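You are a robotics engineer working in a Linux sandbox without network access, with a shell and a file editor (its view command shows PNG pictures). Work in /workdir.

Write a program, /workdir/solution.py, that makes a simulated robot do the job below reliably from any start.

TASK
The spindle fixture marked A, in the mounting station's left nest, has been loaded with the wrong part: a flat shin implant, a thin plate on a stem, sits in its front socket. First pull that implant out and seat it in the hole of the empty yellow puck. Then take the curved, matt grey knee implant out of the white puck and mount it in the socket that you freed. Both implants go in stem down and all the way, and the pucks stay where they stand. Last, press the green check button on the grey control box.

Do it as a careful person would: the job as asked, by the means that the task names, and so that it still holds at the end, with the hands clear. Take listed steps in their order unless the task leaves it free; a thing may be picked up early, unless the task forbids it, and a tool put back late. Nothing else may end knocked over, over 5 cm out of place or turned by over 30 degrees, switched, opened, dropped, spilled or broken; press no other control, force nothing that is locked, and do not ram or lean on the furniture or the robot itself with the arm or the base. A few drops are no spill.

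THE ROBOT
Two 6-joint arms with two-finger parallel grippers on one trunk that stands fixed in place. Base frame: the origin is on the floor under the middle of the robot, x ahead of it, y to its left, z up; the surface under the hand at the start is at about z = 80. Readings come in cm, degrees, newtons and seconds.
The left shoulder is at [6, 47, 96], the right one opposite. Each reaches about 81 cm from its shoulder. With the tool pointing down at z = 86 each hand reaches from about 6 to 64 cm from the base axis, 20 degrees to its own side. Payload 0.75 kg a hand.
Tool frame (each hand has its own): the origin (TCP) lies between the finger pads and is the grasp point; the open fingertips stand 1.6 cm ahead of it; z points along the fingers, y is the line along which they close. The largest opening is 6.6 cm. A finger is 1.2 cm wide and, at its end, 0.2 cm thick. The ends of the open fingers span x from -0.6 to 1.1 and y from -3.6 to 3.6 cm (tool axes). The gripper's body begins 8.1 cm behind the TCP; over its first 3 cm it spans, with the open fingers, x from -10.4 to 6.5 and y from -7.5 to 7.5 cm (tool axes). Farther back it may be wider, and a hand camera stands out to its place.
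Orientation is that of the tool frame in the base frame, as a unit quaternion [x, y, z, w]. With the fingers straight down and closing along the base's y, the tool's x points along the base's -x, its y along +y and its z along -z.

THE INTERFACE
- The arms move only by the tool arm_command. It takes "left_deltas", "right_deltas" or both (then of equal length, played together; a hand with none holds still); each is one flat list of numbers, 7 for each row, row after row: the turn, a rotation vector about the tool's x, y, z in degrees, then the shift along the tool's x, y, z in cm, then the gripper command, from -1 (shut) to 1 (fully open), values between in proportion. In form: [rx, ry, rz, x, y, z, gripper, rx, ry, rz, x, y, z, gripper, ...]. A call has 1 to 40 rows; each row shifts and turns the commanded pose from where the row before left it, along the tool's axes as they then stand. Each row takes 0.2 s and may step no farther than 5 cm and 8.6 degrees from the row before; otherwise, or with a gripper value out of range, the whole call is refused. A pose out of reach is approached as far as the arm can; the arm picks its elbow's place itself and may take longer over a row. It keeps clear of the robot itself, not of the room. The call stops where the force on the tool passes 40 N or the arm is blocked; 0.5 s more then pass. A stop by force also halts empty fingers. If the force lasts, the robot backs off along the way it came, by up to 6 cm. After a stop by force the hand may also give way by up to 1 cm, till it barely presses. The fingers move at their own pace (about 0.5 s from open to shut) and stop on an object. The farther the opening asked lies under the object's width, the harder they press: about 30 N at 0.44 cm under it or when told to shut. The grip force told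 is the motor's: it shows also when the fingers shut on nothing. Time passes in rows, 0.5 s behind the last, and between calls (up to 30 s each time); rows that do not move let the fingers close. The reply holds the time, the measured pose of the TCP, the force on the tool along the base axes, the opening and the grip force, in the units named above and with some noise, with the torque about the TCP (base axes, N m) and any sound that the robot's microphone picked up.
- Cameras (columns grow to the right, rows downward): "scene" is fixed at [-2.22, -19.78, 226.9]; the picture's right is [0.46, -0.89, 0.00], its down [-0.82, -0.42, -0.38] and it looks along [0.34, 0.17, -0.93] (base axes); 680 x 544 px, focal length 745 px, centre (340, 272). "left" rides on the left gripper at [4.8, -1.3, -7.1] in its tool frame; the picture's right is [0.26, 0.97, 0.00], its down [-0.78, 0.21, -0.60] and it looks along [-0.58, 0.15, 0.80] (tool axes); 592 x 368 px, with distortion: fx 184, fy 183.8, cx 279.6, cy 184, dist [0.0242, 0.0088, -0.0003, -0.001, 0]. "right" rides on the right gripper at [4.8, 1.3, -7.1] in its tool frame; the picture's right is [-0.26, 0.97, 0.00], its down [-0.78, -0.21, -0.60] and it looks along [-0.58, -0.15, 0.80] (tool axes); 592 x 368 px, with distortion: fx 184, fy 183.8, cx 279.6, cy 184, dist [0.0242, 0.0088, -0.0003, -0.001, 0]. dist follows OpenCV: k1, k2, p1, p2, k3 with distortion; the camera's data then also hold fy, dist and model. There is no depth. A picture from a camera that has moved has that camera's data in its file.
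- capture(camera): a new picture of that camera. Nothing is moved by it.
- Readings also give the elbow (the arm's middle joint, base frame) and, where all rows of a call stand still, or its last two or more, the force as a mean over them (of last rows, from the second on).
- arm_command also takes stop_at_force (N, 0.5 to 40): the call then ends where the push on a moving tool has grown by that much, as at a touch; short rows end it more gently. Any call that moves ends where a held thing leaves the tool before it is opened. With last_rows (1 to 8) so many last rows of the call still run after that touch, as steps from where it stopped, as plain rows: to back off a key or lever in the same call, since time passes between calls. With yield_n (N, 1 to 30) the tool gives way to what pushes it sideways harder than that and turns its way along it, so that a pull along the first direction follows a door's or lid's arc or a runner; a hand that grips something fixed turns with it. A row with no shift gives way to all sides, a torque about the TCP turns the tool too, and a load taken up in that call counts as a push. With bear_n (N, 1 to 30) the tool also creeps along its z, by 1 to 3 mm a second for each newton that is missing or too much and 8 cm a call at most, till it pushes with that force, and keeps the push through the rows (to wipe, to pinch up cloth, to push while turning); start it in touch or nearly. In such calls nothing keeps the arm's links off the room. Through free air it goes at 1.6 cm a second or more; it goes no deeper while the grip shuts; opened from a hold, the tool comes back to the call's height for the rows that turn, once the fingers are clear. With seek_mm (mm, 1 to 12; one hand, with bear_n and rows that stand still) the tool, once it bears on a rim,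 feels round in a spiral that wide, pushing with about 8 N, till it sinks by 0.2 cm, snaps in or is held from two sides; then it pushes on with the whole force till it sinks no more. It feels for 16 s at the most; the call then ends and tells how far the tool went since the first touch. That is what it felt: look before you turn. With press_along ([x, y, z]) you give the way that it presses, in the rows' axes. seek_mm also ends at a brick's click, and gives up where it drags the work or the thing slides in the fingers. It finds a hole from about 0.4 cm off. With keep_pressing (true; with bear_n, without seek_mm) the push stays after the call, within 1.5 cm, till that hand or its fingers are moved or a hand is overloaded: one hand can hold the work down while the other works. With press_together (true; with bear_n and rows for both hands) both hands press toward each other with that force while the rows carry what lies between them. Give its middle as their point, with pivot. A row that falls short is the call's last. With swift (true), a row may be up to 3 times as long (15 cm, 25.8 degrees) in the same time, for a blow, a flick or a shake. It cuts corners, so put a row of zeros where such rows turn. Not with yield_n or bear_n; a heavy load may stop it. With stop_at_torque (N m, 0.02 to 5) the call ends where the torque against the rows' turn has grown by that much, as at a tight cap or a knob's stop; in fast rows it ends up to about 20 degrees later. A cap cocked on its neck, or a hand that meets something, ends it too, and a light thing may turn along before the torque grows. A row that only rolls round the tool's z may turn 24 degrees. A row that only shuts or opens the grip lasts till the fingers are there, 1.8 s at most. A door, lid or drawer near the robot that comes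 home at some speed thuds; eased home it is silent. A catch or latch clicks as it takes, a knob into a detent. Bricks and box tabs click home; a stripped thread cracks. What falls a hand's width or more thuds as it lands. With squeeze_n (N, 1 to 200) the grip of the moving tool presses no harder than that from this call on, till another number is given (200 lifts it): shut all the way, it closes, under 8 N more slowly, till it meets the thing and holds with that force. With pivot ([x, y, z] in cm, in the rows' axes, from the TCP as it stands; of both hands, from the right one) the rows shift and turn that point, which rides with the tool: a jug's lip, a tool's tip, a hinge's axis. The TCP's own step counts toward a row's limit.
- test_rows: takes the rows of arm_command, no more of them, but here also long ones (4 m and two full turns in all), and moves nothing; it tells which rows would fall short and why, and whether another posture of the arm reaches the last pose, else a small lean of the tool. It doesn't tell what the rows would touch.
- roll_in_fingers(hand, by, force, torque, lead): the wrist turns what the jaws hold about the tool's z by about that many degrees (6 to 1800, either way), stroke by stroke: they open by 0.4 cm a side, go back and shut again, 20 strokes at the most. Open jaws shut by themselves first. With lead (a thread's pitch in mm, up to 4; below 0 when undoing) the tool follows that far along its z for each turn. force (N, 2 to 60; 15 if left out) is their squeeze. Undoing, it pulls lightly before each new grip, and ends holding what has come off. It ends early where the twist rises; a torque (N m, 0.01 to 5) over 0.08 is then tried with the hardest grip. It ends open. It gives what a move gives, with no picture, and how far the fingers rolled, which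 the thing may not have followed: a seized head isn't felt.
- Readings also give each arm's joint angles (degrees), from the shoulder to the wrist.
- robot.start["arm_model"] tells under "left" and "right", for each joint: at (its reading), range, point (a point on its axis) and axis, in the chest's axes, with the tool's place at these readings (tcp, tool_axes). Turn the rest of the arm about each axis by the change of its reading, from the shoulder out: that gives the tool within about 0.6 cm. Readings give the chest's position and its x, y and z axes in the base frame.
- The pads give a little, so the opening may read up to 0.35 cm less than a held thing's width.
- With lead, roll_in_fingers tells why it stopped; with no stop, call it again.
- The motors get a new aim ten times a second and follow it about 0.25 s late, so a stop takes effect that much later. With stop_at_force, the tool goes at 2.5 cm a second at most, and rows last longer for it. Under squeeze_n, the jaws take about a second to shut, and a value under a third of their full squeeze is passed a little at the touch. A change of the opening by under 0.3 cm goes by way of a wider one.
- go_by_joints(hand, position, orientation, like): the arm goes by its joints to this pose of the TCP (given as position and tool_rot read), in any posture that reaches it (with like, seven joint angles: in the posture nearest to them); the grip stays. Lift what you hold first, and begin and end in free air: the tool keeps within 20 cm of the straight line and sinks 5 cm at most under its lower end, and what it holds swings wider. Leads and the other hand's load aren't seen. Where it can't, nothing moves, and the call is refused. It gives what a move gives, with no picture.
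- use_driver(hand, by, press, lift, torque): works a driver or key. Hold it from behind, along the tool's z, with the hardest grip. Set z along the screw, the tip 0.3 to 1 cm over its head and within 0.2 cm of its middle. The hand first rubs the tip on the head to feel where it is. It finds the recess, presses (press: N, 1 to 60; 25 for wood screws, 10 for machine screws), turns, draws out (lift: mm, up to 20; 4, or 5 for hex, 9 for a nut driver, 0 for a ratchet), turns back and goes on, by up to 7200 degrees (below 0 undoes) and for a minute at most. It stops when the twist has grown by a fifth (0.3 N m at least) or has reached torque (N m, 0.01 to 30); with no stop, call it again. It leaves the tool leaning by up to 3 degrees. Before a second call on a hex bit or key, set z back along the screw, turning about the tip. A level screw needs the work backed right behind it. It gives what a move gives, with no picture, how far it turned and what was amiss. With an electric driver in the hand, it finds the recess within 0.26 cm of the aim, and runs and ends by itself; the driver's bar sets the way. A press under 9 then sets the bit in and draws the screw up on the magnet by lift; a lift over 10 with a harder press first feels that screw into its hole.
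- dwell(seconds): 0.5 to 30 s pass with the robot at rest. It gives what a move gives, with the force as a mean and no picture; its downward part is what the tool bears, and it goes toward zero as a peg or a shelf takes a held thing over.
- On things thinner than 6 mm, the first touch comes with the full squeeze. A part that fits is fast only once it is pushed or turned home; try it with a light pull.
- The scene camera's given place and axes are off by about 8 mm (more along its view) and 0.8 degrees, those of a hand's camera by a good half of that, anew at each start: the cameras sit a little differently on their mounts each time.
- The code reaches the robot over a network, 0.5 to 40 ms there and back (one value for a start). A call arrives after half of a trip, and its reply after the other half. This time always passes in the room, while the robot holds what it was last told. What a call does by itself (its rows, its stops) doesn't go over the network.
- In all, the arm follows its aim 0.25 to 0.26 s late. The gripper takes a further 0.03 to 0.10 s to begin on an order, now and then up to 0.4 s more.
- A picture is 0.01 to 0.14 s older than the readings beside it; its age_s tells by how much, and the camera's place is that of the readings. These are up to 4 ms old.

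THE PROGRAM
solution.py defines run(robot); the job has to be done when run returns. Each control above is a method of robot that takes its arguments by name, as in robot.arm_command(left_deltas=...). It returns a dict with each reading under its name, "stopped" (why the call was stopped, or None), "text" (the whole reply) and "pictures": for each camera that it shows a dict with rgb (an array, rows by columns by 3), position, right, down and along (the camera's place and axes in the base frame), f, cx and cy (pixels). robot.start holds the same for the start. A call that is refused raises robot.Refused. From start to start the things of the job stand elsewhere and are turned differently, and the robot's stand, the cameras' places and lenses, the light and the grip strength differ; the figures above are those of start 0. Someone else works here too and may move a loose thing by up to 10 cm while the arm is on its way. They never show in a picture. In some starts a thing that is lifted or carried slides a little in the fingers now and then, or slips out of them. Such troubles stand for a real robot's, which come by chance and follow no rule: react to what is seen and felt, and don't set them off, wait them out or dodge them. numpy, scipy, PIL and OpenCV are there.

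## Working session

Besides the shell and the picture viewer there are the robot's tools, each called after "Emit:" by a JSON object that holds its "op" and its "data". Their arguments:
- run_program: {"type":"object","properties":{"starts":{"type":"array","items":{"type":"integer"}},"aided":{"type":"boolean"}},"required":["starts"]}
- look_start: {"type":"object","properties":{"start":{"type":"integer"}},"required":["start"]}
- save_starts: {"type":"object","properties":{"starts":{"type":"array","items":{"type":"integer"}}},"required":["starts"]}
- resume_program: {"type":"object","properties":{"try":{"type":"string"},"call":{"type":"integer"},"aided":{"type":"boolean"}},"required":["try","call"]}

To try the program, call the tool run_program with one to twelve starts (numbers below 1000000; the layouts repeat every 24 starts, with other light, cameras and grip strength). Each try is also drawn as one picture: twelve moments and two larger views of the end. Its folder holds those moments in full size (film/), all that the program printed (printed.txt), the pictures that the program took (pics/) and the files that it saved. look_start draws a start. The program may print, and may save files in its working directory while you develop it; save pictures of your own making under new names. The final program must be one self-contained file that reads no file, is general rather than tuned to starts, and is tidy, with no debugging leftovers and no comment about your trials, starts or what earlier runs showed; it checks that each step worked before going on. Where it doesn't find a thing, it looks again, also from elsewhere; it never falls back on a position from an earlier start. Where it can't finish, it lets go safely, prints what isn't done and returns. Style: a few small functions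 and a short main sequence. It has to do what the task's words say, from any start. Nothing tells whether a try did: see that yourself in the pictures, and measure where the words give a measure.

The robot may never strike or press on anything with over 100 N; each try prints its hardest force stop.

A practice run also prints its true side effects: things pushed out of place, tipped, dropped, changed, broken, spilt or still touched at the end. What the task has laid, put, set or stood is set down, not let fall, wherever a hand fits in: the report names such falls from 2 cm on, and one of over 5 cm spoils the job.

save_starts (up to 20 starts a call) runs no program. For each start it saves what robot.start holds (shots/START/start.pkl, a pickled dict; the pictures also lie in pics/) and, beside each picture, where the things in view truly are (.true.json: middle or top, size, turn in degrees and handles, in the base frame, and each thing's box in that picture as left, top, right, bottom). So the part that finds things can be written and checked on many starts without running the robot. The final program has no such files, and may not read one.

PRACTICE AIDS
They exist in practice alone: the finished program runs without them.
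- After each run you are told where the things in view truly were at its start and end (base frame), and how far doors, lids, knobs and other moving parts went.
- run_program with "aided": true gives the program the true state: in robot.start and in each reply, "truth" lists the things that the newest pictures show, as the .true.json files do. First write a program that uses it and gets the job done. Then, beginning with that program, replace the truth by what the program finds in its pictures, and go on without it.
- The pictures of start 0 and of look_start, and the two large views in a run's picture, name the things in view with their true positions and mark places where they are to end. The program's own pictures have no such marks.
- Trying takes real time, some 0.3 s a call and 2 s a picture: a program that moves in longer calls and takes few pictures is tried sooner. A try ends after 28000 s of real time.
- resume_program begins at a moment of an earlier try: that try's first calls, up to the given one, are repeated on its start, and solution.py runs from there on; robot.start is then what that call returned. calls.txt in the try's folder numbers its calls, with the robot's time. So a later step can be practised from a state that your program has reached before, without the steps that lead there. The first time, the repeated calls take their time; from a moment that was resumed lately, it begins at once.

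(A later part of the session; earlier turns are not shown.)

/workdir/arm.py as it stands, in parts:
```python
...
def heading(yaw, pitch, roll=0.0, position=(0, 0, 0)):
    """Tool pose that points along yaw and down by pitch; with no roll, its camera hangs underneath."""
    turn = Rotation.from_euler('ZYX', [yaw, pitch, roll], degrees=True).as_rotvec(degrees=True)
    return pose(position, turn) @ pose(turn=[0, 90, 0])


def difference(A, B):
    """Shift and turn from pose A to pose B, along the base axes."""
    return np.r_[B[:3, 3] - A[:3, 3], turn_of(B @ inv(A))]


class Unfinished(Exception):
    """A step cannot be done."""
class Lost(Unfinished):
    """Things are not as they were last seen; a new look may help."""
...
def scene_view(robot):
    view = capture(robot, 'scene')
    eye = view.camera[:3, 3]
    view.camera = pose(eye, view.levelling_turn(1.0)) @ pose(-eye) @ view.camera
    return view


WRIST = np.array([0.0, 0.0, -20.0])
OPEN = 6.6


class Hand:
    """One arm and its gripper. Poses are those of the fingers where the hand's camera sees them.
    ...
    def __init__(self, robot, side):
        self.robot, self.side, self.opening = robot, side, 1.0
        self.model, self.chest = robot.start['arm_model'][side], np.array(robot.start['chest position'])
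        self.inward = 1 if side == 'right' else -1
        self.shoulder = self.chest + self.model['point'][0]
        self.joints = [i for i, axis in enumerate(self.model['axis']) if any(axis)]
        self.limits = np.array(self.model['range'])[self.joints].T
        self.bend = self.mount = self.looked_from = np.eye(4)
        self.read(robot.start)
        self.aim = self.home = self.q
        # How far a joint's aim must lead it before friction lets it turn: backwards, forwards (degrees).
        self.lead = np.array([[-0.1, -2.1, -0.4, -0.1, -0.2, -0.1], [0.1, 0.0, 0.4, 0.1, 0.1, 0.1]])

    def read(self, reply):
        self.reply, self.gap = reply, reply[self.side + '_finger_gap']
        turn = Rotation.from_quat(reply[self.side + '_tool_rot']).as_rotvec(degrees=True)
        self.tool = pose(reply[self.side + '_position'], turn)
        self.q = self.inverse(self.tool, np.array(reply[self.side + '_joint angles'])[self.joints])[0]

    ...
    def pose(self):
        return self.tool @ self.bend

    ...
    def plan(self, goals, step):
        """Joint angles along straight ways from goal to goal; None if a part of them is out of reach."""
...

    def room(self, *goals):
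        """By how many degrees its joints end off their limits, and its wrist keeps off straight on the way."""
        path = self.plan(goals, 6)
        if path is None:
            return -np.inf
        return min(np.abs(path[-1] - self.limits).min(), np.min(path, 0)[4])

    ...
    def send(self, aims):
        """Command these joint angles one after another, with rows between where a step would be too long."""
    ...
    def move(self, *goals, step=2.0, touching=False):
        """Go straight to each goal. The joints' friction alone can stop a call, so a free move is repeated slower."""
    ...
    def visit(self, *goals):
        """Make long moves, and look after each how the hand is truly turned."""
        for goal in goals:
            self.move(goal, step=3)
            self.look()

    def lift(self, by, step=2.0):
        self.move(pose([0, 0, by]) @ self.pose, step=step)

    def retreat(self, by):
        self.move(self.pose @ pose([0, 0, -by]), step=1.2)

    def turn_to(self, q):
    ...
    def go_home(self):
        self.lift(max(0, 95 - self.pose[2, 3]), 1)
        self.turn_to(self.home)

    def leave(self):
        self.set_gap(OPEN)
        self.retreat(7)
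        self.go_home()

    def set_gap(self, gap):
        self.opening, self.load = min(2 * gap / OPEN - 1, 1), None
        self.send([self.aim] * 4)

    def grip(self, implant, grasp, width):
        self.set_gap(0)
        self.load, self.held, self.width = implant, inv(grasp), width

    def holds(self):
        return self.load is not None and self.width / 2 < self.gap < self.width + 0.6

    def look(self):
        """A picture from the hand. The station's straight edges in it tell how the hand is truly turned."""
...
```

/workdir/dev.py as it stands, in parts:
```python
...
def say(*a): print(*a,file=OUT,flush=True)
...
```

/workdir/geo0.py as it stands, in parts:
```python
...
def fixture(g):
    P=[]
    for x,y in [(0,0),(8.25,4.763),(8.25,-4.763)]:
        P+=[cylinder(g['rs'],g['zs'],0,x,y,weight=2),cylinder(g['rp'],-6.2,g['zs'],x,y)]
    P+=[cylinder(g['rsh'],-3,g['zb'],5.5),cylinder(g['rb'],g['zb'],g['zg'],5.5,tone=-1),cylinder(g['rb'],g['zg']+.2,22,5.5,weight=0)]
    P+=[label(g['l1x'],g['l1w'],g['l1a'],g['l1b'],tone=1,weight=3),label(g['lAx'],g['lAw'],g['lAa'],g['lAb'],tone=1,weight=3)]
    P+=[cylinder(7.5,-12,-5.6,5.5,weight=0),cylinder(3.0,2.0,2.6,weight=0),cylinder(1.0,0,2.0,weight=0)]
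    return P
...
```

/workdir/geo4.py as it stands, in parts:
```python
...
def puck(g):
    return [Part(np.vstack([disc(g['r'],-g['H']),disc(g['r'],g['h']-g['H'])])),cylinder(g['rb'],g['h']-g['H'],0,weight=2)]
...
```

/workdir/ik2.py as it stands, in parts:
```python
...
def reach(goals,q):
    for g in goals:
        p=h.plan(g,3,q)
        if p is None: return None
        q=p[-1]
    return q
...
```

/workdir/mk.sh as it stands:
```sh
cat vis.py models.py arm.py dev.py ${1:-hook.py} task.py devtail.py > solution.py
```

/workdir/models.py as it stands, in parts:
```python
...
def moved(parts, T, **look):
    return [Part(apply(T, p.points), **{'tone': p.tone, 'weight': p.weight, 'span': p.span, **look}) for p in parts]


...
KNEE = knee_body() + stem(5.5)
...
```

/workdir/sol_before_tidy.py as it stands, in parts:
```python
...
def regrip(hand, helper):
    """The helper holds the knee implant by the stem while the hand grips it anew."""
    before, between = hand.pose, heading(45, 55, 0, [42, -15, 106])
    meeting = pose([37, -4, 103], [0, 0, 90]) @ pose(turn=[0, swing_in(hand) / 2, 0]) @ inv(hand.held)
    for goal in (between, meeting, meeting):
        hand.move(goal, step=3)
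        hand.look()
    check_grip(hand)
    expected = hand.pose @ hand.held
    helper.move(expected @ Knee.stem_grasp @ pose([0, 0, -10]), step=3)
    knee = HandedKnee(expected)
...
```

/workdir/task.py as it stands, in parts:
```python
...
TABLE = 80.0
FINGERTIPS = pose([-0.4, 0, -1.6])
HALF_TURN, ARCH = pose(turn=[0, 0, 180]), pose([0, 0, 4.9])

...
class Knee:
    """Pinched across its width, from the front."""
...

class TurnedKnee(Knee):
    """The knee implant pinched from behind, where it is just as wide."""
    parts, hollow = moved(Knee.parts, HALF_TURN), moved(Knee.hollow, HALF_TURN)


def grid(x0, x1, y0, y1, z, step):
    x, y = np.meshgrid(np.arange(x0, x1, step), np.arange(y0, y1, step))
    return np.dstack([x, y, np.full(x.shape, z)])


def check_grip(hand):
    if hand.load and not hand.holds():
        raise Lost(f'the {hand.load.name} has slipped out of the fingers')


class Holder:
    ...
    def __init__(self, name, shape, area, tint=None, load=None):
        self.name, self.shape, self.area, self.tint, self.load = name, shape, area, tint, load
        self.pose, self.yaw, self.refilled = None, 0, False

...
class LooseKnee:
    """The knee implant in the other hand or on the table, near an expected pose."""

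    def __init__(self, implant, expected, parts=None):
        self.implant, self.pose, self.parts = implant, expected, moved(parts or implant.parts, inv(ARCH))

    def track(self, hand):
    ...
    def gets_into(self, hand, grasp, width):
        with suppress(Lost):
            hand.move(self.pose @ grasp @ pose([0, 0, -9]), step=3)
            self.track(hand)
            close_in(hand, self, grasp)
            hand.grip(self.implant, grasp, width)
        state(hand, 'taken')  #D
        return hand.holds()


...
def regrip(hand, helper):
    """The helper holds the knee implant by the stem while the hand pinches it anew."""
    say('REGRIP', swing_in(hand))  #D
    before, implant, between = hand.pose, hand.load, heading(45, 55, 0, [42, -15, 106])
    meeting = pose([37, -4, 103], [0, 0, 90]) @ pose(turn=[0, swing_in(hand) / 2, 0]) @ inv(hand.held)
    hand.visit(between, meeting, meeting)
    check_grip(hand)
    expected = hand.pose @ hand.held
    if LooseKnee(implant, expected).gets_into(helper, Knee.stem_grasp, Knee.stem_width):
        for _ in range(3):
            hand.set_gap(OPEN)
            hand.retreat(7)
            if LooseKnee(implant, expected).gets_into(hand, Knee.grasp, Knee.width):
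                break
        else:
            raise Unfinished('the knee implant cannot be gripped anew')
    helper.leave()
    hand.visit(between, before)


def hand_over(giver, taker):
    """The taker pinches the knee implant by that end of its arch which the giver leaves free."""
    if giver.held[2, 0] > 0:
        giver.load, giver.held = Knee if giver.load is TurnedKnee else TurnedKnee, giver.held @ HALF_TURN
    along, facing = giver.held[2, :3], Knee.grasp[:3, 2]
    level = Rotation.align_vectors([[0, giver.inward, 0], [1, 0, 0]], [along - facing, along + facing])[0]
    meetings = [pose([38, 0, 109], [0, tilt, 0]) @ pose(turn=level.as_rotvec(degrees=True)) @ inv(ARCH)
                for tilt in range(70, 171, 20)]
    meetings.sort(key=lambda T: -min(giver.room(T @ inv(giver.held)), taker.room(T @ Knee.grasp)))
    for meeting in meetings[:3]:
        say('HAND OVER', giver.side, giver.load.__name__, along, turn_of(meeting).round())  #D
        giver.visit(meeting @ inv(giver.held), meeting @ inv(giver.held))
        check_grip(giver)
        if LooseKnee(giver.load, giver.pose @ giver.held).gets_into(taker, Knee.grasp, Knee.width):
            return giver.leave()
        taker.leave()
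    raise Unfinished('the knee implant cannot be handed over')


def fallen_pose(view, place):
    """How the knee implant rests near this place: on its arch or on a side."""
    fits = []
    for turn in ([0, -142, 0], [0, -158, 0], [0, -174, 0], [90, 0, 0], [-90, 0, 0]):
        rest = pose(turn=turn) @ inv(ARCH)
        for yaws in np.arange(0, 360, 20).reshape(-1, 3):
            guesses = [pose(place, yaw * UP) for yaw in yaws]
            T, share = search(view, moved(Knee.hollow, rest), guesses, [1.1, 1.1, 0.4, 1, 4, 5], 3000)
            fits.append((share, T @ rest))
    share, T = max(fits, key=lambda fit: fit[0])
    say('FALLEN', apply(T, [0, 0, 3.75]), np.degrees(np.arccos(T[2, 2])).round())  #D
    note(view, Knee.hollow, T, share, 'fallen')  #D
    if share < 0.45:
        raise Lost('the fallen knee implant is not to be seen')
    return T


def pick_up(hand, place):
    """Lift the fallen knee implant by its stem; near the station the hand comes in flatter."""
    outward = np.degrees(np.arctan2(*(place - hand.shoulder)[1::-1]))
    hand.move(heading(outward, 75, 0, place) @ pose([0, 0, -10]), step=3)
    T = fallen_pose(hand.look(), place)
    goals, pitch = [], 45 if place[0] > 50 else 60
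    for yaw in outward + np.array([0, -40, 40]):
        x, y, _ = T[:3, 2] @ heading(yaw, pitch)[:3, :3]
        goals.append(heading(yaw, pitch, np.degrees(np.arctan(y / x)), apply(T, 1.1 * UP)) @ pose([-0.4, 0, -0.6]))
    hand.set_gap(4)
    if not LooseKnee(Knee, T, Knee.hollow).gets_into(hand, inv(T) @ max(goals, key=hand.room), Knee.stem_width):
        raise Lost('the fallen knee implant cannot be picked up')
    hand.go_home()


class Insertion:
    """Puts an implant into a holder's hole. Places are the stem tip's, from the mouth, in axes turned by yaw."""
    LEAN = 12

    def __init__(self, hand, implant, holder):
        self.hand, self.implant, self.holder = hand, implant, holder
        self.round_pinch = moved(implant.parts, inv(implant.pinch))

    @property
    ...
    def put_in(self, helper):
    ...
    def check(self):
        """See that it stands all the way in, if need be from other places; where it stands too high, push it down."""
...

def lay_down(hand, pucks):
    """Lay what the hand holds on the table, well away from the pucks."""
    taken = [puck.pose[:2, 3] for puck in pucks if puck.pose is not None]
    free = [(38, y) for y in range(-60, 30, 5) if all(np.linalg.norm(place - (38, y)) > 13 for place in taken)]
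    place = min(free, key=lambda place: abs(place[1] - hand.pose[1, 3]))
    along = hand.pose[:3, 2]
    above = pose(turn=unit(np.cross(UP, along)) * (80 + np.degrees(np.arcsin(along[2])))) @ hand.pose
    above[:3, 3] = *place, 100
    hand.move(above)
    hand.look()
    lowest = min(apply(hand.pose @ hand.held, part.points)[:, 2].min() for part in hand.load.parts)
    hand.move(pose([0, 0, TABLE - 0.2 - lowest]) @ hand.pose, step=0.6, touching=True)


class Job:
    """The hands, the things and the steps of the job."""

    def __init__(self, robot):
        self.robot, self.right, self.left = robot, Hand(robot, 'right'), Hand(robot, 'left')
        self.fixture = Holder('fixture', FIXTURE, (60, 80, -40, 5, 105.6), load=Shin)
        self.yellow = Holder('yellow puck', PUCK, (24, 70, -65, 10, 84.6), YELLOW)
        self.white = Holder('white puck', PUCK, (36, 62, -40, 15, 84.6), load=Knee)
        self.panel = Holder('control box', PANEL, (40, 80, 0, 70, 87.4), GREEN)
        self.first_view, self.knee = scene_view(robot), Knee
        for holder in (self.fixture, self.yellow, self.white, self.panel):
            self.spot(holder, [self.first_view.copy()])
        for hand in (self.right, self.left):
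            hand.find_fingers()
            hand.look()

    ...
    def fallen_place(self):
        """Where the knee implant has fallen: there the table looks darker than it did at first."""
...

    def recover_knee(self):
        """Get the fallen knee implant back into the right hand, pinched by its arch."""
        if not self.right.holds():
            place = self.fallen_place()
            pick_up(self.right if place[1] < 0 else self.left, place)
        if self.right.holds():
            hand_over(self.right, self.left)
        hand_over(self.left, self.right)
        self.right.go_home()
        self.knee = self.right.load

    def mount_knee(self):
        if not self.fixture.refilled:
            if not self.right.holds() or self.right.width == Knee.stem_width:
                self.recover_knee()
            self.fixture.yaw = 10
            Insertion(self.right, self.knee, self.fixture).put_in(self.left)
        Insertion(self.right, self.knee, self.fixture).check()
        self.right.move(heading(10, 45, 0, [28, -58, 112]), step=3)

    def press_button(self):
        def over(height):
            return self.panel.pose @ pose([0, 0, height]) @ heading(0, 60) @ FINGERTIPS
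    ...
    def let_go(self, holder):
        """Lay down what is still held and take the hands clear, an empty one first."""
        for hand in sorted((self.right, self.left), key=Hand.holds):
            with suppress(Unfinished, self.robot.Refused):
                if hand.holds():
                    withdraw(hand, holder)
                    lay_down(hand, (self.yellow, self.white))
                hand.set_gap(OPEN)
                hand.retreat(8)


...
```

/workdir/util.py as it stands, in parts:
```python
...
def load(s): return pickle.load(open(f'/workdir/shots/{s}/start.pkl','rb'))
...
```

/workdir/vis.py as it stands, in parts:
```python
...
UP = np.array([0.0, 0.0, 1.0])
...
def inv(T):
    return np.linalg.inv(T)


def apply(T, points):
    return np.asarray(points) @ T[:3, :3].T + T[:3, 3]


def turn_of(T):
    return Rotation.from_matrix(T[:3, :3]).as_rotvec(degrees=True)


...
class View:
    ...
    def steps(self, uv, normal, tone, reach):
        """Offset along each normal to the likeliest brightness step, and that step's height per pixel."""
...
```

```bash
cd /workdir && cp task.py task_v55.py && cp arm.py arm_v55.py && python - <<'E'
s=open('task.py').read()
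def rep(a,b,n=1):
    global s
    assert s.count(a)==n,(a,s.count(a))
    s=s.replace(a,b)
def cut(a,b,new=''):
    global s
    i=s.index(a); j=s.index(b,i); s=s[:i]+new+s[j:]
rep("HALF_TURN, ARCH = pose(turn=[0, 0, 180]), pose([0, 0, 4.9])","ARCH, STAND_OFF = pose([0, 0, 4.9]), pose([0, 0, -9])")
cut("class TurnedKnee","def grid(")
rep('''    def __init__(self, implant, expected, parts=None):
        self.implant, self.pose, self.parts = implant, expected, moved(parts or implant.parts, inv(ARCH))
''','''    def __init__(self, expected, parts=KNEE):
        self.pose, self.parts = expected, moved(parts, inv(ARCH))
''')
rep("self.pose @ grasp @ pose([0, 0, -9])","self.pose @ grasp @ STAND_OFF")
rep("hand.grip(self.implant, grasp, width)","hand.grip(Knee, grasp, width)")
rep("before, implant, between = hand.pose, hand.load, heading","before, between = hand.pose, heading")
rep("LooseKnee(implant, expected)","LooseKnee(expected)",2)
cut("def hand_over(","def fallen_pose",'''def hand_over(left, right):
    """The left hand holds the knee implant out by the stem, and the right one pinches it."""
    along, facing = left.held[2, :3], Knee.grasp[:3, 2]
    level = Rotation.align_vectors([[0, -1, 0], [1, 0, 0]], [along - facing, along + facing])[0].as_rotvec(degrees=True)
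    meetings = [pose([38, 0, 109], [0, tilt, 0]) @ pose(turn=level) @ inv(ARCH) for tilt in range(10, 171, 20)]
    meetings.sort(key=lambda T: -min(left.room(T @ inv(left.held)), right.room(T @ Knee.grasp)))
    for meeting in meetings[:3]:
        say('HAND OVER', along, turn_of(meeting).round())  #D
        left.visit(meeting @ inv(left.held), meeting @ inv(left.held))
        check_grip(left)
        if LooseKnee(left.pose @ left.held).gets_into(right, Knee.grasp, Knee.stem_width):
            return left.leave()
        right.leave()
    raise Unfinished('the knee implant cannot be handed over')


'''.replace("Knee.grasp, Knee.stem_width","Knee.grasp, Knee.width"))
cut("def pick_up(","class Insertion",'''def pick_up(hand, place):
    """Lift the fallen knee implant by its stem; near the station the hand comes in flatter."""
    hand.move(heading(hand.yaw_to(place), 75, 0, place) @ pose([0, 0, -10]), step=3)
    T, goals, pitch = fallen_pose(hand.look(), place), [], 45 if place[0] > 50 and place[1] < 0 else 60
    for yaw in hand.yaw_to(place) + np.array([0, -40, 40]):
        x, y, _ = T[:3, 2] @ heading(yaw, pitch)[:3, :3]
        goals.append(heading(yaw, pitch, np.degrees(np.arctan(y / x)), apply(T, 1.1 * UP)) @ pose([-0.4, 0, -0.6]))
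    hand.set_gap(4)
    if not LooseKnee(T, Knee.hollow).gets_into(hand, inv(T) @ max(goals, key=hand.room), Knee.stem_width):
        raise Lost('the fallen knee implant cannot be picked up')
    hand.lift(12, 1)
    check_grip(hand)


''')
cut("def lay_down(","class Job",'''def lay_down(hand, pucks, near_y, pitch):
    """Lay what the hand holds on the table, well away from the pucks, with the fingers pointing down by pitch."""
    taken = [puck.pose[:2, 3] for puck in pucks if puck.pose is not None]
    free = [(38, y, 100) for y in range(-60, 30, 5) if all(np.linalg.norm(place - (38, y)) > 13 for place in taken)]
    place = min(free, key=lambda place: abs(place[1] - near_y))
    roll = np.degrees(np.arctan2(hand.pose[2, 1], -hand.pose[2, 0]))
    hand.visit(heading(hand.yaw_to(place), pitch, roll, place))
    lowest = min(apply(hand.pose @ hand.held, part.points)[:, 2].min() for part in hand.load.parts)
    hand.move(pose([0, 0, TABLE - 0.2 - lowest]) @ hand.pose, step=0.6, touching=True)


''')
rep("self.first_view, self.knee = scene_view(robot), Knee","self.first_view = scene_view(robot)")
cut("    def recover_knee","        self.right.move(heading(10, 45",'''    def recover_knee(self):
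        """The left hand picks the fallen knee implant up and hands it over; if need be the right one brings it near."""
        if not self.right.holds():
            place = self.fallen_place()
            pick_up(self.right if place[1] < 0 else self.left, place)
        if self.right.holds():
            lay_down(self.right, (self.yellow, self.white), 10, 55)
            self.right.leave()
            pick_up(self.left, self.fallen_place())
        self.left.go_home()
        hand_over(self.left, self.right)
        self.right.go_home()

    def mount_knee(self):
        insertion = Insertion(self.right, Knee, self.fixture)
        if not self.fixture.refilled:
            if not self.right.holds() or self.right.width == Knee.stem_width:
                self.recover_knee()
            self.fixture.yaw = 10
            insertion.put_in(self.left)
        insertion.check()
''')
rep("lay_down(hand, (self.yellow, self.white))","lay_down(hand, (self.yellow, self.white), hand.pose[1, 3], 80)")
open('task.py','w').write(s)
s=open('arm.py').read()
rep('''        self.move(self.pose @ pose([0, 0, -by]), step=1.2)
''','''        """Back off along the fingers, by as much of this as is in reach."""
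        goals = [self.pose @ pose([0, 0, -back]) for back in np.linspace(by, 0, 5)]
        self.move(next((goal for goal in goals if self.plan([goal], 1.2)), self.pose), step=1.2)
''')
rep("        self.shoulder = self.chest + self.model['point'][0]\n","")
rep('''    def room(self, *goals):
        """By how many degrees its joints end off their limits, and its wrist keeps off straight on the way."""
        path = self.plan(goals, 6)
''','''    def yaw_to(self, place):
        x, y, _ = place - self.chest - self.model['point'][0]
        return np.degrees(np.arctan2(y, x))

    def room(self, goal):
        """By how many degrees its joints end off their limits, and its wrist keeps off straight on the way."""
        path = self.plan([goal @ STAND_OFF, goal], 6)
''')
rep("WRIST = np.array([0.0, 0.0, -20.0])\n","WRIST = np.array([0.0, 0.0, -20.0])\nSTAND_OFF = pose([0, 0, -9])\n")
open('arm.py','w').write(s)
s=open('task.py').read()
rep("ARCH, STAND_OFF = pose([0, 0, 4.9]), pose([0, 0, -9])","ARCH = pose([0, 0, 4.9])")
open('task.py','w').write(s)
E
cat t45.py | head -20
cat > t49.py <<'E'
from dbg import *
import glob
exec(open('arm.py').read()); exec(open('task.py').read())
class R: start=pickle.load(open(sorted(glob.glob('shots/*/start.pkl'))[0],'rb'))
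L,Rr=Hand(R,'left'),Hand(R,'right')
for y,p,r in ((10,20,30),(-40,5,-90),(60,70,140)):
    T=heading(y,p,r); print(r,np.degrees(np.arctan2(T[2,1],-T[2,0])))
rng=np.random.default_rng(0); res=[]
for k in range(40):
    place=np.array([rng.uniform(33,50),rng.uniform(0,22),82.9]); turn=[[0,-149,0],[0,-161,0],[0,-149,0],[90,0,0],[-90,0,0]][k%5]
    T=pose(place,rng.uniform(0,360)*UP)@pose(turn=turn)@inv(ARCH); goals=[]; pitch=60
    L.q=L.plan([heading(L.yaw_to(place),75,0,place)@pose([0,0,-10])],6)[-1]
    for yaw in L.yaw_to(place)+np.array([0,-40,40]):
        x,y,_=T[:3,2]@heading(yaw,pitch)[:3,:3]
        goals.append(heading(yaw,pitch,np.degrees(np.arctan(y/x)),apply(T,1.1*UP))@pose([-0.4,0,-0.6]))
    g=max(goals,key=L.room); r0=L.room(g); held=inv(g)@T; L.q=L.home
    along,facing=held[2,:3],Knee.grasp[:3,2]
    level=Rotation.align_vectors([[0,-1,0],[1,0,0]],[along-facing,along+facing])[0].as_rotvec(degrees=True)
    ms=[pose([38,0,109],[0,t,0])@pose(turn=level)@inv(ARCH) for t in range(10,171,20)]
    rooms=[min(L.room(M@inv(held)),Rr.room(M@Knee.grasp)) for M in ms]
    res.append((round(r0),round(along[0],2),10+20*int(np.argmax(rooms)),max(rooms).round() if np.isfinite(max(rooms)) else None))
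print([(a,float(b),c,d and int(d)) for a,b,c,d in res])
for y in (5,10,15):
    p=np.array([38,y,100.]); print(y,[Rr.plan([heading(Rr.yaw_to(p),55,r,p),heading(Rr.yaw_to(p),55,r,p-17*UP)],4) is not None for r in (-90,-45,0,45,90)])
E
python t49.py
```

```text
from util import *
import pickle, time
src=''.join(open(f).read() for f in ('vis.py','models.py','arm.py'))+'\ndef say(*a): print(*a)\nCTRL=[]\n'+open('task.py').read()
exec(src)
np.set_printoptions(suppress=True,precision=2,linewidth=200)
class R: start=load(0)
H={s:Hand(R,s) for s in ('right','left')}
def room(h,*goals):
    path=h.plan(goals,6)
    if path is None: return -99,None
    return min(np.min(path[-1]-h.limits[0]),np.min(h.limits[1]-path[-1]),np.min(np.array(path)[:,4])),path[-1]
def meet(g,t,held,P=(38,0,109)):
    if held[2,0]>0: held=held@HALF_TURN
    along,facing=held[2,:3],Knee.grasp[:3,2]
    lv=Rotation.align_vectors([[0,g.inward,0],[1,0,0]],[along-facing,along+facing])[0].as_rotvec(degrees=True)
    res=[]
    for tilt in range(-50,171,20):
        T=pose(P,[0,tilt,0])@pose(turn=lv)@pose([0,0,-4.9])
        a,qa=room(g,T@inv(held)); b,qb=room(t,T@Knee.grasp@pose([0,0,-10]),T@Knee.grasp)
        res.append((min(a,b),tilt,qa,qb))
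30 29.999999999999993
-90 -90.0
140 140.0
[(35, -0.84, 130, 53), (36, -0.55, 130, 49), (37, -0.49, 70, 38), (39, 0.13, 90, 53), (30, 0.33, 10, None), (37, -0.04, 90, 52), (43, -0.2, 130, 44), (39, -0.24, 90, 39), (40, 0.04, 90, 54), (38, -0.32, 150, 35), (39, -0.7, 130, 51), (43, 0.18, 90, 46), (39, -0.7, 130, 51), (37, -0.27, 90, 50), (37, -0.42, 90, 45), (34, -0.44, 70, 37), (37, -0.43, 90, 39), (38, -0.35, 130, 47), (32, -0.13, 10, None), (27, 0.21, 70, 48), (39, -0.75, 130, 51), (38, -0.69, 90, 49), (17, -0.16, 130, 44), (35, 0.23, 90, 51), (34, -0.11, 150, 32), (42, -0.5, 130, 49), (33, -0.75, 110, 54), (42, -0.58, 70, 39), (38, 0.46, 10, None), (29, 0.31, 10, None), (43, -0.55, 130, 49), (42, -0.55, 130, 49), (36, -0.77, 130, 51), (39, 0.04, 90, 54), (39, -0.49, 110, 44), (39, -0.85, 90, 52), (38, 0.03, 70, 38), (38, -0.41, 130, 47), (37, 0.28, 90, 50), (34, 0.44, 70, 46)]
5 [True, True, True, True, True]
10 [True, True, True, True, True]
15 [False, False, False, False, False]
```

```bash
cd /workdir && sed -i 's/range(10,171,20)/range(-170,171,20)/; s/10+20\*int/-170+20*int/' t49.py && python t49.py | sed -n 4p | cut -c1-900
cat > hook_fall.py <<'E'
def hook(job, steps):
    """let the knee go somewhere between the white puck and the fixture; the job then goes on"""
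    rng=np.random.default_rng(int(abs(job.yellow.pose[1,3])*1000)); r=job.right
    def drop():
        goal=job.fixture.pose@pose(turn=[0,0,10])@pose(Knee.entry)@inv(r.held); way=difference(r.pose,goal); k=rng.uniform(0,0.7)
        T=pose(turn=k*way[3:])@r.pose; T[:3,3]=r.pose[:3,3]+k*way[:3]+[0,rng.uniform(-6,0),0]
        r.move(T); r.set_gap(OPEN); r.send([r.aim]*8); say('RELEASED',k)
    return steps[:3]+[('drop',drop,r,job.white)]+steps[3:]
E
sh mk.sh hook_fall.py; python -c "import solution"
```

```text
[(35, -0.84, 130, 53), (36, -0.55, 130, 49), (37, -0.49, -110, 40), (39, 0.13, 90, 53), (30, 0.33, -90, 20), (37, -0.04, 90, 52), (43, -0.2, 130, 44), (39, -0.24, 90, 39), (40, 0.04, 90, 54), (38, -0.32, 150, 35), (39, -0.7, 130, 51), (43, 0.18, 90, 46), (39, -0.7, 130, 51), (37, -0.27, 90, 50), (37, -0.42, 90, 45), (34, -0.44, -110, 39), (37, -0.43, 90, 39), (38, -0.35, 130, 47), (32, -0.13, -130, 21), (27, 0.21, 70, 48), (39, -0.75, 130, 51), (38, -0.69, 90, 49), (17, -0.16, 130, 44), (35, 0.23, 90, 51), (34, -0.11, 150, 32), (42, -0.5, 130, 49), (33, -0.75, 110, 54), (42, -0.58, -110, 42), (38, 0.46, -170, None), (29, 0.31, -90, 21), (43, -0.55, 130, 49), (42, -0.55, 130, 49), (36, -0.77, 130, 51), (39, 0.04, 90, 54), (39, -0.49, 110, 44), (39, -0.85, 90, 52), (38, 0.03, 70, 38), (38, -0.41, 130, 47), (37, 0.28, 90, 50), (34, 0.44, 70, 46)]
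```

Emit:
{"op": "run_program", "data": {"starts": [17,10,12,5,8,15,19,22], "aided": true}}

```text
start 17: the program ran to its end; ended at 174 s after 120 calls; force stops 0; side effects: casting on the floor; picture: runs/056_start17/film.png
truly, at the start (base frame, cm): flat shin implant middle [69.4, -19.0, 105.6], turned -90.0 degrees; yellow puck socket top [44.3, -35.7, 82.0], turned -154.0 degrees; matt knee implant middle [44.0, -11.0, 85.9], turned -90.0 degrees; fixture A socket 1 top [69.5, -19.0, 103.0], turned -90.0 degrees; check button middle [61.7, 35.0, 86.8], slid to -0.0 (shut 0.0, open 0.5); carrier puck middle [44.3, -35.7, 82.3], turned -154.0 degrees; emergency stop button middle [62.7, 52.8, 88.7], slid to 0.0 (shut 0.0, open 0.9); nest selector switch middle [62.0, 46.5, 87.1], turned to -40.0 degrees (shut -40.0, open 40.0); turn button middle [61.7, 40.5, 86.8], slid to -0.0 (shut 0.0, open 0.5)
truly, at the end (base frame, cm): flat shin implant middle [44.5, -35.7, 84.6], turned -115.0 degrees; matt knee implant middle [23.0, -18.7, 3.7], turned -79.0 degrees; fixture A socket 1 top [69.5, -19.0, 103.0], turned -90.0 degrees; check button middle [61.7, 35.0, 86.8], slid to -0.0 (shut 0.0, open 0.5)
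truly, parts that move: check button slides from 0 (shut) to 5 (open) mm: -0 at the start, -0 to -0 on the way, -0 at the end; emergency stop button slides from 0 (shut) to 9 (open) mm: 0 at the start, 0 to 0 on the way, 0 at the end; nest selector switch turns from -40 (shut) to 40 (open) degrees: -40 at the start, -40 to -40 on the way, -40 at the end; turn button slides from 0 (shut) to 5 (open) mm: -0 at the start, -0 to -0 on the way, -0 at the end; left turning nest turns from 0 (shut) to 360 (open) degrees: -0 at the start, -0 to -0 on the way, -0 at the end; right turning nest turns from 0 (shut) to 360 (open) degrees: 0 at the start, 0 to 0 on the way, 0 at the end; hold-down plate slides from 0 (shut) to 80 (open) mm: -0 at the start, -0 to -0 on the way, -0 at the end; middle table drawer slides from 0 (shut) to 380 (open) mm: 0 at the start, 0 to 0 on the way, 0 at the end
Stopped: the knee implant has slipped out of the fingers and is not to be found on the table. Not done: mount the knee implant in the fixture; press the check button

start 10: the program ran to its end; ended at 173 s after 120 calls; force stops 0; side effects: casting on the floor; picture: runs/056_start10/film.png
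truly, at the start (base frame, cm): flat shin implant middle [69.4, -19.0, 105.6], turned -90.0 degrees; yellow puck socket top [45.6, -37.8, 82.0], turned -171.0 degrees; matt knee implant middle [44.0, -11.0, 85.9], turned -90.0 degrees; fixture A socket 1 top [69.5, -19.0, 103.0], turned -90.0 degrees; check button middle [61.7, 35.0, 86.8], slid to -0.0 (shut 0.0, open 0.5); carrier puck middle [45.6, -37.8, 82.3], turned -171.0 degrees; emergency stop button middle [62.7, 52.8, 88.7], slid to 0.0 (shut 0.0, open 0.9); nest selector switch middle [62.0, 46.5, 87.1], turned to -40.0 degrees (shut -40.0, open 40.0); turn button middle [61.7, 40.5, 86.8], slid to -0.0 (shut 0.0, open 0.5)
truly, at the end (base frame, cm): flat shin implant middle [45.9, -37.9, 84.6], turned -126.0 degrees; matt knee implant middle [26.8, -118.0, 3.8], turned -113.0 degrees; fixture A socket 1 top [69.5, -19.0, 103.0], turned -90.0 degrees; check button middle [61.7, 35.0, 86.8], slid to -0.0 (shut 0.0, open 0.5)
truly, parts that move: check button slides from 0 (shut) to 5 (open) mm: -0 at the start, -0 to -0 on the way, -0 at the end; emergency stop button slides from 0 (shut) to 9 (open) mm: 0 at the start, 0 to 0 on the way, 0 at the end; nest selector switch turns from -40 (shut) to 40 (open) degrees: -40 at the start, -40 to -40 on the way, -40 at the end; turn button slides from 0 (shut) to 5 (open) mm: -0 at the start, -0 to -0 on the way, -0 at the end; left turning nest turns from 0 (shut) to 360 (open) degrees: -0 at the start, -0 to -0 on the way, -0 at the end; right turning nest turns from 0 (shut) to 360 (open) degrees: 0 at the start, 0 to 0 on the way, 0 at the end; hold-down plate slides from 0 (shut) to 80 (open) mm: -0 at the start, -0 to -0 on the way, -0 at the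 end; middle table drawer slides from 0 (shut) to 380 (open) mm: 0 at the start, 0 to 0 on the way, 0 at the end
Stopped: the knee implant has slipped out of the fingers and is not to be found on the table. Not done: mount the knee implant in the fixture; press the check button

start 12: the program ran to its end; ended at 192 s after 125 calls; force stops 0; side effects: casting on the floor; picture: runs/056_start12/film.png
truly, at the start (base frame, cm): flat shin implant middle [69.3, -24.0, 105.6], turned -90.0 degrees; yellow puck socket top [42.0, -43.6, 82.0], turned 172.0 degrees; matt knee implant middle [44.0, -16.0, 85.9], turned -90.0 degrees; fixture A socket 1 top [69.5, -24.0, 103.0], turned -90.0 degrees; check button middle [61.7, 30.0, 86.8], slid to -0.0 (shut 0.0, open 0.5); emergency stop button middle [62.7, 47.8, 88.7], slid to 0.0 (shut 0.0, open 0.9); nest selector switch middle [62.0, 41.5, 87.1], turned to -40.0 degrees (shut -40.0, open 40.0); turn button middle [61.7, 35.5, 86.8], slid to -0.0 (shut 0.0, open 0.5)
truly, at the end (base frame, cm): flat shin implant middle [42.0, -43.8, 84.6], turned -111.0 degrees; yellow puck socket top [42.1, -43.9, 82.0], turned 172.0 degrees; fixture A socket 1 top [69.5, -24.0, 103.0], turned -90.0 degrees; check button middle [61.7, 30.0, 86.8], slid to -0.0 (shut 0.0, open 0.5)
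truly, parts that move: check button slides from 0 (shut) to 5 (open) mm: -0 at the start, -0 to -0 on the way, -0 at the end; emergency stop button slides from 0 (shut) to 9 (open) mm: 0 at the start, 0 to 0 on the way, 0 at the end; nest selector switch turns from -40 (shut) to 40 (open) degrees: -40 at the start, -40 to -40 on the way, -40 at the end; turn button slides from 0 (shut) to 5 (open) mm: -0 at the start, -0 to -0 on the way, -0 at the end; left turning nest turns from 0 (shut) to 360 (open) degrees: -0 at the start, -0 to -0 on the way, -0 at the end; right turning nest turns from 0 (shut) to 360 (open) degrees: 0 at the start, 0 to 0 on the way, 0 at the end; middle table drawer slides from 0 (shut) to 380 (open) mm: 0 at the start, 0 to 0 on the way, 0 at the end; hold-down plate slides from 0 (shut) to 80 (open) mm: -0 at the start, -0 to -0 on the way, -0 at the end
Stopped: the knee implant has slipped out of the fingers and is not to be found on the table. Not done: mount the knee implant in the fixture; press the check button

start 5: the program ran to its end; ended at 265 s after 128 calls; force stops 0; side effects: none; picture: runs/056_start5/film.png
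truly, at the start (base frame, cm): flat shin implant middle [69.4, -19.0, 105.6], turned -90.0 degrees; yellow puck socket top [40.0, -29.8, 82.0], turned -79.0 degrees; matt knee implant middle [44.0, -11.0, 85.9], turned -90.0 degrees; check button middle [61.7, 35.0, 86.8], slid to -0.0 (shut 0.0, open 0.5); carrier puck middle [40.0, -29.8, 82.3], turned -79.0 degrees; emergency stop button middle [62.7, 52.8, 88.7], slid to 0.0 (shut 0.0, open 0.9); nest selector switch middle [62.0, 46.5, 87.1], turned to -40.0 degrees (shut -40.0, open 40.0); turn button middle [61.7, 40.5, 86.8], slid to -0.0 (shut 0.0, open 0.5)
truly, at the end (base frame, cm): flat shin implant middle [40.0, -30.2, 84.6], turned -119.0 degrees; matt knee implant middle [62.4, -53.6, 84.2], turned 93.0 degrees; fixture A socket 1 top [69.5, -19.0, 103.0], turned -90.0 degrees; check button middle [61.7, 35.0, 86.8], slid to -0.0 (shut 0.0, open 0.5); right turning nest middle [75.0, -51.0, 95.9], turned to 0.0 degrees (shut 0.0, open 360.0); catch tray middle [61.2, -52.9, 80.7], turned -92.0 degrees; carrier puck middle [40.1, -30.3, 82.3], turned -79.0 degrees; catch tray middle [60.5, -20.0, 80.7], turned -90.0 degrees; left turning nest middle [75.0, -19.0, 95.9], turned to -0.0 degrees (shut 0.0, open 360.0)
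truly, parts that move: check button slides from 0 (shut) to 5 (open) mm: -0 at the start, -0 to -0 on the way, -0 at the end; emergency stop button slides from 0 (shut) to 9 (open) mm: 0 at the start, 0 to 0 on the way, 0 at the end; nest selector switch turns from -40 (shut) to 40 (open) degrees: -40 at the start, -40 to -40 on the way, -40 at the end; turn button slides from 0 (shut) to 5 (open) mm: -0 at the start, -0 to -0 on the way, -0 at the end; left turning nest turns from 0 (shut) to 360 (open) degrees: -0 at the start, -0 to -0 on the way, -0 at the end; right turning nest turns from 0 (shut) to 360 (open) degrees: 0 at the start, 0 to 0 on the way, 0 at the end; middle table drawer slides from 0 (shut) to 380 (open) mm: 0 at the start, 0 to 0 on the way, 0 at the end; hold-down plate slides from 0 (shut) to 80 (open) mm: -0 at the start, -0 to -0 on the way, -0 at the end
Stopped: the fallen knee implant is not to be seen. Not done: mount the knee implant in the fixture; press the check button

start 8: the program ran to its end; ended at 182 s after 122 calls; force stops 0; side effects: casting on the floor; picture: runs/056_start8/film.png
truly, at the start (base frame, cm): flat shin implant middle [69.4, -19.0, 105.6], turned -90.0 degrees; yellow puck socket top [47.0, -32.3, 82.0], turned -113.0 degrees; matt knee implant middle [44.0, -11.0, 85.9], turned -90.0 degrees; check button middle [61.7, 35.0, 86.8], slid to -0.0 (shut 0.0, open 0.5); carrier puck middle [47.0, -32.3, 82.3], turned -113.0 degrees; emergency stop button middle [62.7, 52.8, 88.7], slid to 0.0 (shut 0.0, open 0.9); nest selector switch middle [62.0, 46.5, 87.1], turned to -40.0 degrees (shut -40.0, open 40.0); turn button middle [61.7, 40.5, 86.8], slid to -0.0 (shut 0.0,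 open 0.5)
truly, at the end (base frame, cm): flat shin implant middle [46.9, -32.5, 84.6], turned -106.0 degrees; yellow puck socket top [47.0, -32.5, 82.0], turned -113.0 degrees; fixture A socket 1 top [69.5, -19.0, 103.0], turned -90.0 degrees; check button middle [61.7, 35.0, 86.8], slid to -0.0 (shut 0.0, open 0.5)
truly, parts that move: check button slides from 0 (shut) to 5 (open) mm: -0 at the start, -0 to -0 on the way, -0 at the end; emergency stop button slides from 0 (shut) to 9 (open) mm: 0 at the start, 0 to 0 on the way, 0 at the end; nest selector switch turns from -40 (shut) to 40 (open) degrees: -40 at the start, -40 to -40 on the way, -40 at the end; turn button slides from 0 (shut) to 5 (open) mm: -0 at the start, -0 to -0 on the way, -0 at the end; left turning nest turns from 0 (shut) to 360 (open) degrees: -0 at the start, -0 to -0 on the way, -0 at the end; right turning nest turns from 0 (shut) to 360 (open) degrees: 0 at the start, 0 to 0 on the way, 0 at the end; middle table drawer slides from 0 (shut) to 380 (open) mm: 0 at the start, 0 to 0 on the way, 0 at the end; hold-down plate slides from 0 (shut) to 80 (open) mm: -0 at the start, -0 to -0 on the way, -0 at the end
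Stopped: the knee implant has slipped out of the fingers and is not to be found on the table. Not done: mount the knee implant in the fixture; press the check button

start 15: the program ran to its end; ended at 241 s after 138 calls; force stops 0; side effects: casting on the floor; casting was dropped, not set down; picture: runs/056_start15/film.png
truly, at the start (base frame, cm): flat shin implant middle [69.4, -19.0, 105.6], turned -90.0 degrees; yellow puck socket top [35.7, -24.1, 82.0], turned 25.0 degrees; matt knee implant middle [44.0, -11.0, 85.9], turned -90.0 degrees; fixture A socket 1 top [69.5, -19.0, 103.0], turned -90.0 degrees; check button middle [61.7, 35.0, 86.8], slid to -0.0 (shut 0.0, open 0.5); carrier puck middle [35.7, -24.1, 82.3], turned 25.0 degrees; emergency stop button middle [62.7, 52.8, 88.7], slid to 0.0 (shut 0.0, open 0.9); nest selector switch middle [62.0, 46.5, 87.1], turned to -40.0 degrees (shut -40.0, open 40.0); turn button middle [61.7, 40.5, 86.8], slid to -0.0 (shut 0.0, open 0.5)
truly, at the end (base frame, cm): flat shin implant middle [35.0, -24.5, 84.6], turned -59.0 degrees; yellow puck socket top [35.1, -24.3, 82.0], turned 27.0 degrees; matt knee implant middle [26.7, -6.7, 2.6], turned -44.0 degrees; fixture A socket 1 top [69.5, -19.0, 103.0], turned -90.0 degrees; check button middle [61.7, 35.0, 86.8], slid to -0.0 (shut 0.0, open 0.5)
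truly, parts that move: check button slides from 0 (shut) to 5 (open) mm: -0 at the start, -0 to -0 on the way, -0 at the end; emergency stop button slides from 0 (shut) to 9 (open) mm: 0 at the start, 0 to 0 on the way, 0 at the end; nest selector switch turns from -40 (shut) to 40 (open) degrees: -40 at the start, -40 to -40 on the way, -40 at the end; turn button slides from 0 (shut) to 5 (open) mm: -0 at the start, -0 to -0 on the way, -0 at the end; left turning nest turns from 0 (shut) to 360 (open) degrees: -0 at the start, -0 to -0 on the way, -0 at the end; right turning nest turns from 0 (shut) to 360 (open) degrees: 0 at the start, 0 to 0 on the way, 0 at the end; hold-down plate slides from 0 (shut) to 80 (open) mm: -0 at the start, -0 to -0 on the way, -0 at the end; middle table drawer slides from 0 (shut) to 380 (open) mm: 0 at the start, 0 to 0 on the way, 0 at the end
Stopped: the knee implant has slipped out of the fingers and is not to be found on the table. Not done: mount the knee implant in the fixture; press the check button

start 19: the program ran to its end; ended at 176 s after 120 calls; force stops 0; side effects: casting on the floor; picture: runs/056_start19/film.png
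truly, at the start (base frame, cm): flat shin implant middle [69.4, -19.0, 105.6], turned -90.0 degrees; yellow puck socket top [48.1, -34.8, 82.0], turned 145.0 degrees; matt knee implant middle [44.0, -11.0, 85.9], turned -90.0 degrees; check button middle [61.7, 35.0, 86.8], slid to -0.0 (shut 0.0, open 0.5); carrier puck middle [48.1, -34.8, 82.3], turned 145.0 degrees; emergency stop button middle [62.7, 52.8, 88.7], slid to 0.0 (shut 0.0, open 0.9); nest selector switch middle [62.0, 46.5, 87.1], turned to -40.0 degrees (shut -40.0, open 40.0); turn button middle [61.7, 40.5, 86.8], slid to -0.0 (shut 0.0, open 0.5)
truly, at the end (base frame, cm): flat shin implant middle [48.1, -34.8, 84.6], turned -113.0 degrees; yellow puck socket top [48.3, -35.0, 82.0], turned 145.0 degrees; fixture A socket 1 top [69.5, -19.0, 103.0], turned -90.0 degrees; check button middle [61.7, 35.0, 86.8], slid to -0.0 (shut 0.0, open 0.5)
truly, parts that move: check button slides from 0 (shut) to 5 (open) mm: -0 at the start, -0 to -0 on the way, -0 at the end; emergency stop button slides from 0 (shut) to 9 (open) mm: 0 at the start, 0 to 0 on the way, 0 at the end; nest selector switch turns from -40 (shut) to 40 (open) degrees: -40 at the start, -40 to -40 on the way, -40 at the end; turn button slides from 0 (shut) to 5 (open) mm: -0 at the start, -0 to -0 on the way, -0 at the end; left turning nest turns from 0 (shut) to 360 (open) degrees: -0 at the start, -0 to -0 on the way, -0 at the end; right turning nest turns from 0 (shut) to 360 (open) degrees: 0 at the start, 0 to 0 on the way, 0 at the end; hold-down plate slides from 0 (shut) to 80 (open) mm: -0 at the start, -0 to -0 on the way, -0 at the end; middle table drawer slides from 0 (shut) to 380 (open) mm: 0 at the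 start, 0 to 0 on the way, 0 at the end
Stopped: the knee implant has slipped out of the fingers and is not to be found on the table. Not done: mount the knee implant in the fixture; press the check button

start 22: the program ran to its end; ended at 177 s after 122 calls; force stops 0; side effects: none; picture: runs/056_start22/film.png
truly, at the start (base frame, cm): flat shin implant middle [74.4, -24.0, 105.6], turned -90.0 degrees; yellow puck socket top [47.0, -40.5, 82.0], turned -165.0 degrees; matt knee implant middle [49.0, -16.0, 85.9], turned -90.0 degrees; fixture A socket 1 top [74.5, -24.0, 103.0], turned -90.0 degrees; check button middle [66.7, 30.0, 86.8], slid to -0.0 (shut 0.0, open 0.5); carrier puck middle [47.0, -40.5, 82.3], turned -165.0 degrees
truly, at the end (base frame, cm): flat shin implant middle [47.0, -41.0, 84.6], turned -115.0 degrees; fixture A socket 1 top [74.5, -24.0, 103.0], turned -90.0 degrees; check button middle [66.7, 30.0, 86.8], slid to -0.0 (shut 0.0, open 0.5)
truly, parts that move: check button slides from 0 (shut) to 5 (open) mm: -0 at the start, -0 to -0 on the way, -0 at the end; left turning nest turns from 0 (shut) to 360 (open) degrees: -0 at the start, -0 to -0 on the way, -0 at the end; right turning nest turns from 0 (shut) to 360 (open) degrees: 0 at the start, 0 to 0 on the way, 0 at the end; middle table drawer slides from 0 (shut) to 380 (open) mm: 0 at the start, 0 to 0 on the way, 0 at the end; hold-down plate slides from 0 (shut) to 80 (open) mm: -0 at the start, -0 to -0 on the way, -0 at the end; main switch turns from 0 (shut) to 90 (open) degrees: 90 at the start, 90 to 90 on the way, 90 at the end; left table drawer slides from 0 (shut) to 380 (open) mm: 0 at the start, 0 to 0 on the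 way, 0 at the end
Stopped: the knee implant has slipped out of the fingers and is not to be found on the table. Not done: mount the knee implant in the fixture; press the check button
```

```bash
cd /workdir && for s in 15 5; do echo == $s; awk '/RELEASED/{p=1} p' runs/056_start$s/dev.txt | grep -E "RELEASED|HAND OVER|loose|taken|LOST|UNF|!!|darker|FALLEN" | grep -v click | awk '/ loose /{printf "%s ", $NF; next} {print}' | sed 's/  */ /g' | cut -c1-170 | head -14; done; python - <<'E'
import pickle
L=pickle.load(open('/workdir/runs/056_start15/log.pkl','rb')); last=None
for i,l in enumerate(L):
    t=[(x['name'][:9],x['centre'],x.get('tilt'),x['yaw']) for x in (l['truth'] or []) if 'implant' in x['name']]
    if i>28 and t: print(i,l['cam'],t)
E
sh mk.sh; python -c "import solution"
```

```text
== 15
RELEASED 0.5648049771682438
darker [ 43.5 -25. 82.9] 0.21548699
FALLEN [ 42.53 -25.36 84.02] 161.0
0.58 0.6 0.6 0.54 0.59 0.56 taken # 95 t 169.0 [ 43.2 -25.4 87.1] F [ 9 8 -1] gap 1.17 q [ 40 14 116 -40 36 77]
 !! 96 arm_command ['heard: thud, thud']
LOST the knee implant has slipped out of the fingers
 !! 97 arm_command ['stopped in row 2 (right hand): the held thing left the tool; the commanded pose is now the measured one']
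 !! 98 arm_command ['heard: thud']
darker [ 31.75 -18.5 82.9 ] 0.008558264
LOST the knee implant has slipped out of the fingers and is not to be found on the table
darker [ 31.75 -18.5 82.9 ] 0.008606384
LOST the knee implant has slipped out of the fingers and is not to be found on the table
darker [ 31.75 -18.5 82.9 ] 0.008674098
LOST the knee implant has slipped out of the fingers and is not to be found on the table
== 5
RELEASED 0.5060329776390086
darker [ 61.75 -57.25 82.9 ] 0.10386285
FALLEN [ 61.97 -54.78 84.25] 151.0
LOST the fallen knee implant is not to be seen
darker [ 61.75 -57.5 82.9 ] 0.104172945
FALLEN [ 62.71 -56.24 84.03] 143.0
LOST the fallen knee implant is not to be seen
darker [ 61.75 -57.5 82.9 ] 0.10429343
FALLEN [ 62.86 -56.14 83.95] 143.0
LOST the fallen knee implant is not to be seen
darker [ 61.75 -57.25 82.9 ] 0.1042413
FALLEN [ 63.45 -59.9 83.42] 92.0
LOST the fallen knee implant is not to be seen
UNFINISHED the fallen knee implant is not to be seen
29 right [('flat shin', [35.8, -24.3, 84.6], 0, -117.0), ('matt knee', [43.9, -11.1, 88.9], 1, -90.0)]
30 right [('flat shin', [35.8, -24.3, 84.6], 0, -117.0), ('matt knee', [43.9, -11.1, 90.8], 0, -90.0)]
31 scene [('flat shin', [35.0, -24.5, 84.6], 0, -59.0), ('matt knee', [42.6, -25.5, 83.8], 161, -98.0)]
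32 right [('flat shin', [35.0, -24.5, 84.6], 0, -59.0), ('matt knee', [42.6, -25.5, 83.8], 161, -98.0)]
33 right [('flat shin', [35.0, -24.5, 84.6], 0, -59.0), ('matt knee', [42.6, -25.5, 83.8], 161, -98.0)]
34 right [('flat shin', [35.0, -24.5, 84.6], 0, -59.0), ('matt knee', [42.6, -25.5, 83.8], 161, -98.0)]
35 right [('flat shin', [35.0, -24.5, 84.6], 0, -59.0), ('matt knee', [42.6, -25.5, 83.8], 161, -98.0)]
36 right [('flat shin', [35.0, -24.5, 84.6], 0, -59.0), ('matt knee', [42.6, -25.5, 83.8], 161, -98.0)]
37 right [('flat shin', [35.0, -24.5, 84.6], 0, -59.0), ('matt knee', [42.6, -25.5, 83.8], 161, -98.0)]
38 right [('flat shin', [35.0, -24.5, 84.6], 0, -59.0), ('matt knee', [42.6, -25.5, 83.8], 161, -98.0)]
39 right [('flat shin', [35.0, -24.5, 84.6], 0, -59.0), ('matt knee', [26.7, -6.7, 2.6], 75, -44.0)]
40 right [('flat shin', [35.0, -24.5, 84.6], 0, -59.0), ('matt knee', [26.7, -6.7, 2.6], 75, -44.0)]
41 scene [('flat shin', [35.0, -24.5, 84.6], 0, -59.0), ('matt knee', [26.7, -6.7, 2.6], 75, -44.0)]
42 scene [('flat shin', [35.0, -24.5, 84.6], 0, -59.0), ('matt knee', [26.7, -6.7, 2.6], 75, -44.0)]
43 right [('flat shin', [35.0, -24.5, 84.6], 0, -59.0), ('matt knee', [26.7, -6.7, 2.6], 75, -44.0)]
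44 right [('flat shin', [35.0, -24.5, 84.6], 0, -59.0), ('matt knee', [26.7, -6.7, 2.6], 75, -44.0)]
45 scene [('flat shin', [35.0, -24.5, 84.6], 0, -59.0), ('matt knee', [26.7, -6.7, 2.6], 75, -44.0)]
46 scene [('flat shin', [35.0, -24.5, 84.6], 0, -59.0), ('matt knee', [26.7, -6.7, 2.6], 75, -44.0)]
47 right [('flat shin', [35.0, -24.5, 84.6], 0, -59.0), ('matt knee', [26.7, -6.7, 2.6], 75, -44.0)]
48 right [('flat shin', [35.0, -24.5, 84.6], 0, -59.0), ('matt knee', [26.7, -6.7, 2.6], 75, -44.0)]
49 scene [('flat shin', [35.0, -24.5, 84.6], 0, -59.0), ('matt knee', [26.7, -6.7, 2.6], 75, -44.0)]
50 scene [('flat shin', [35.0, -24.5, 84.6], 0, -59.0), ('matt knee', [26.7, -6.7, 2.6], 75, -44.0)]
51 right [('flat shin', [35.0, -24.5, 84.6], 0, -59.0), ('matt knee', [26.7, -6.7, 2.6], 75, -44.0)]
```

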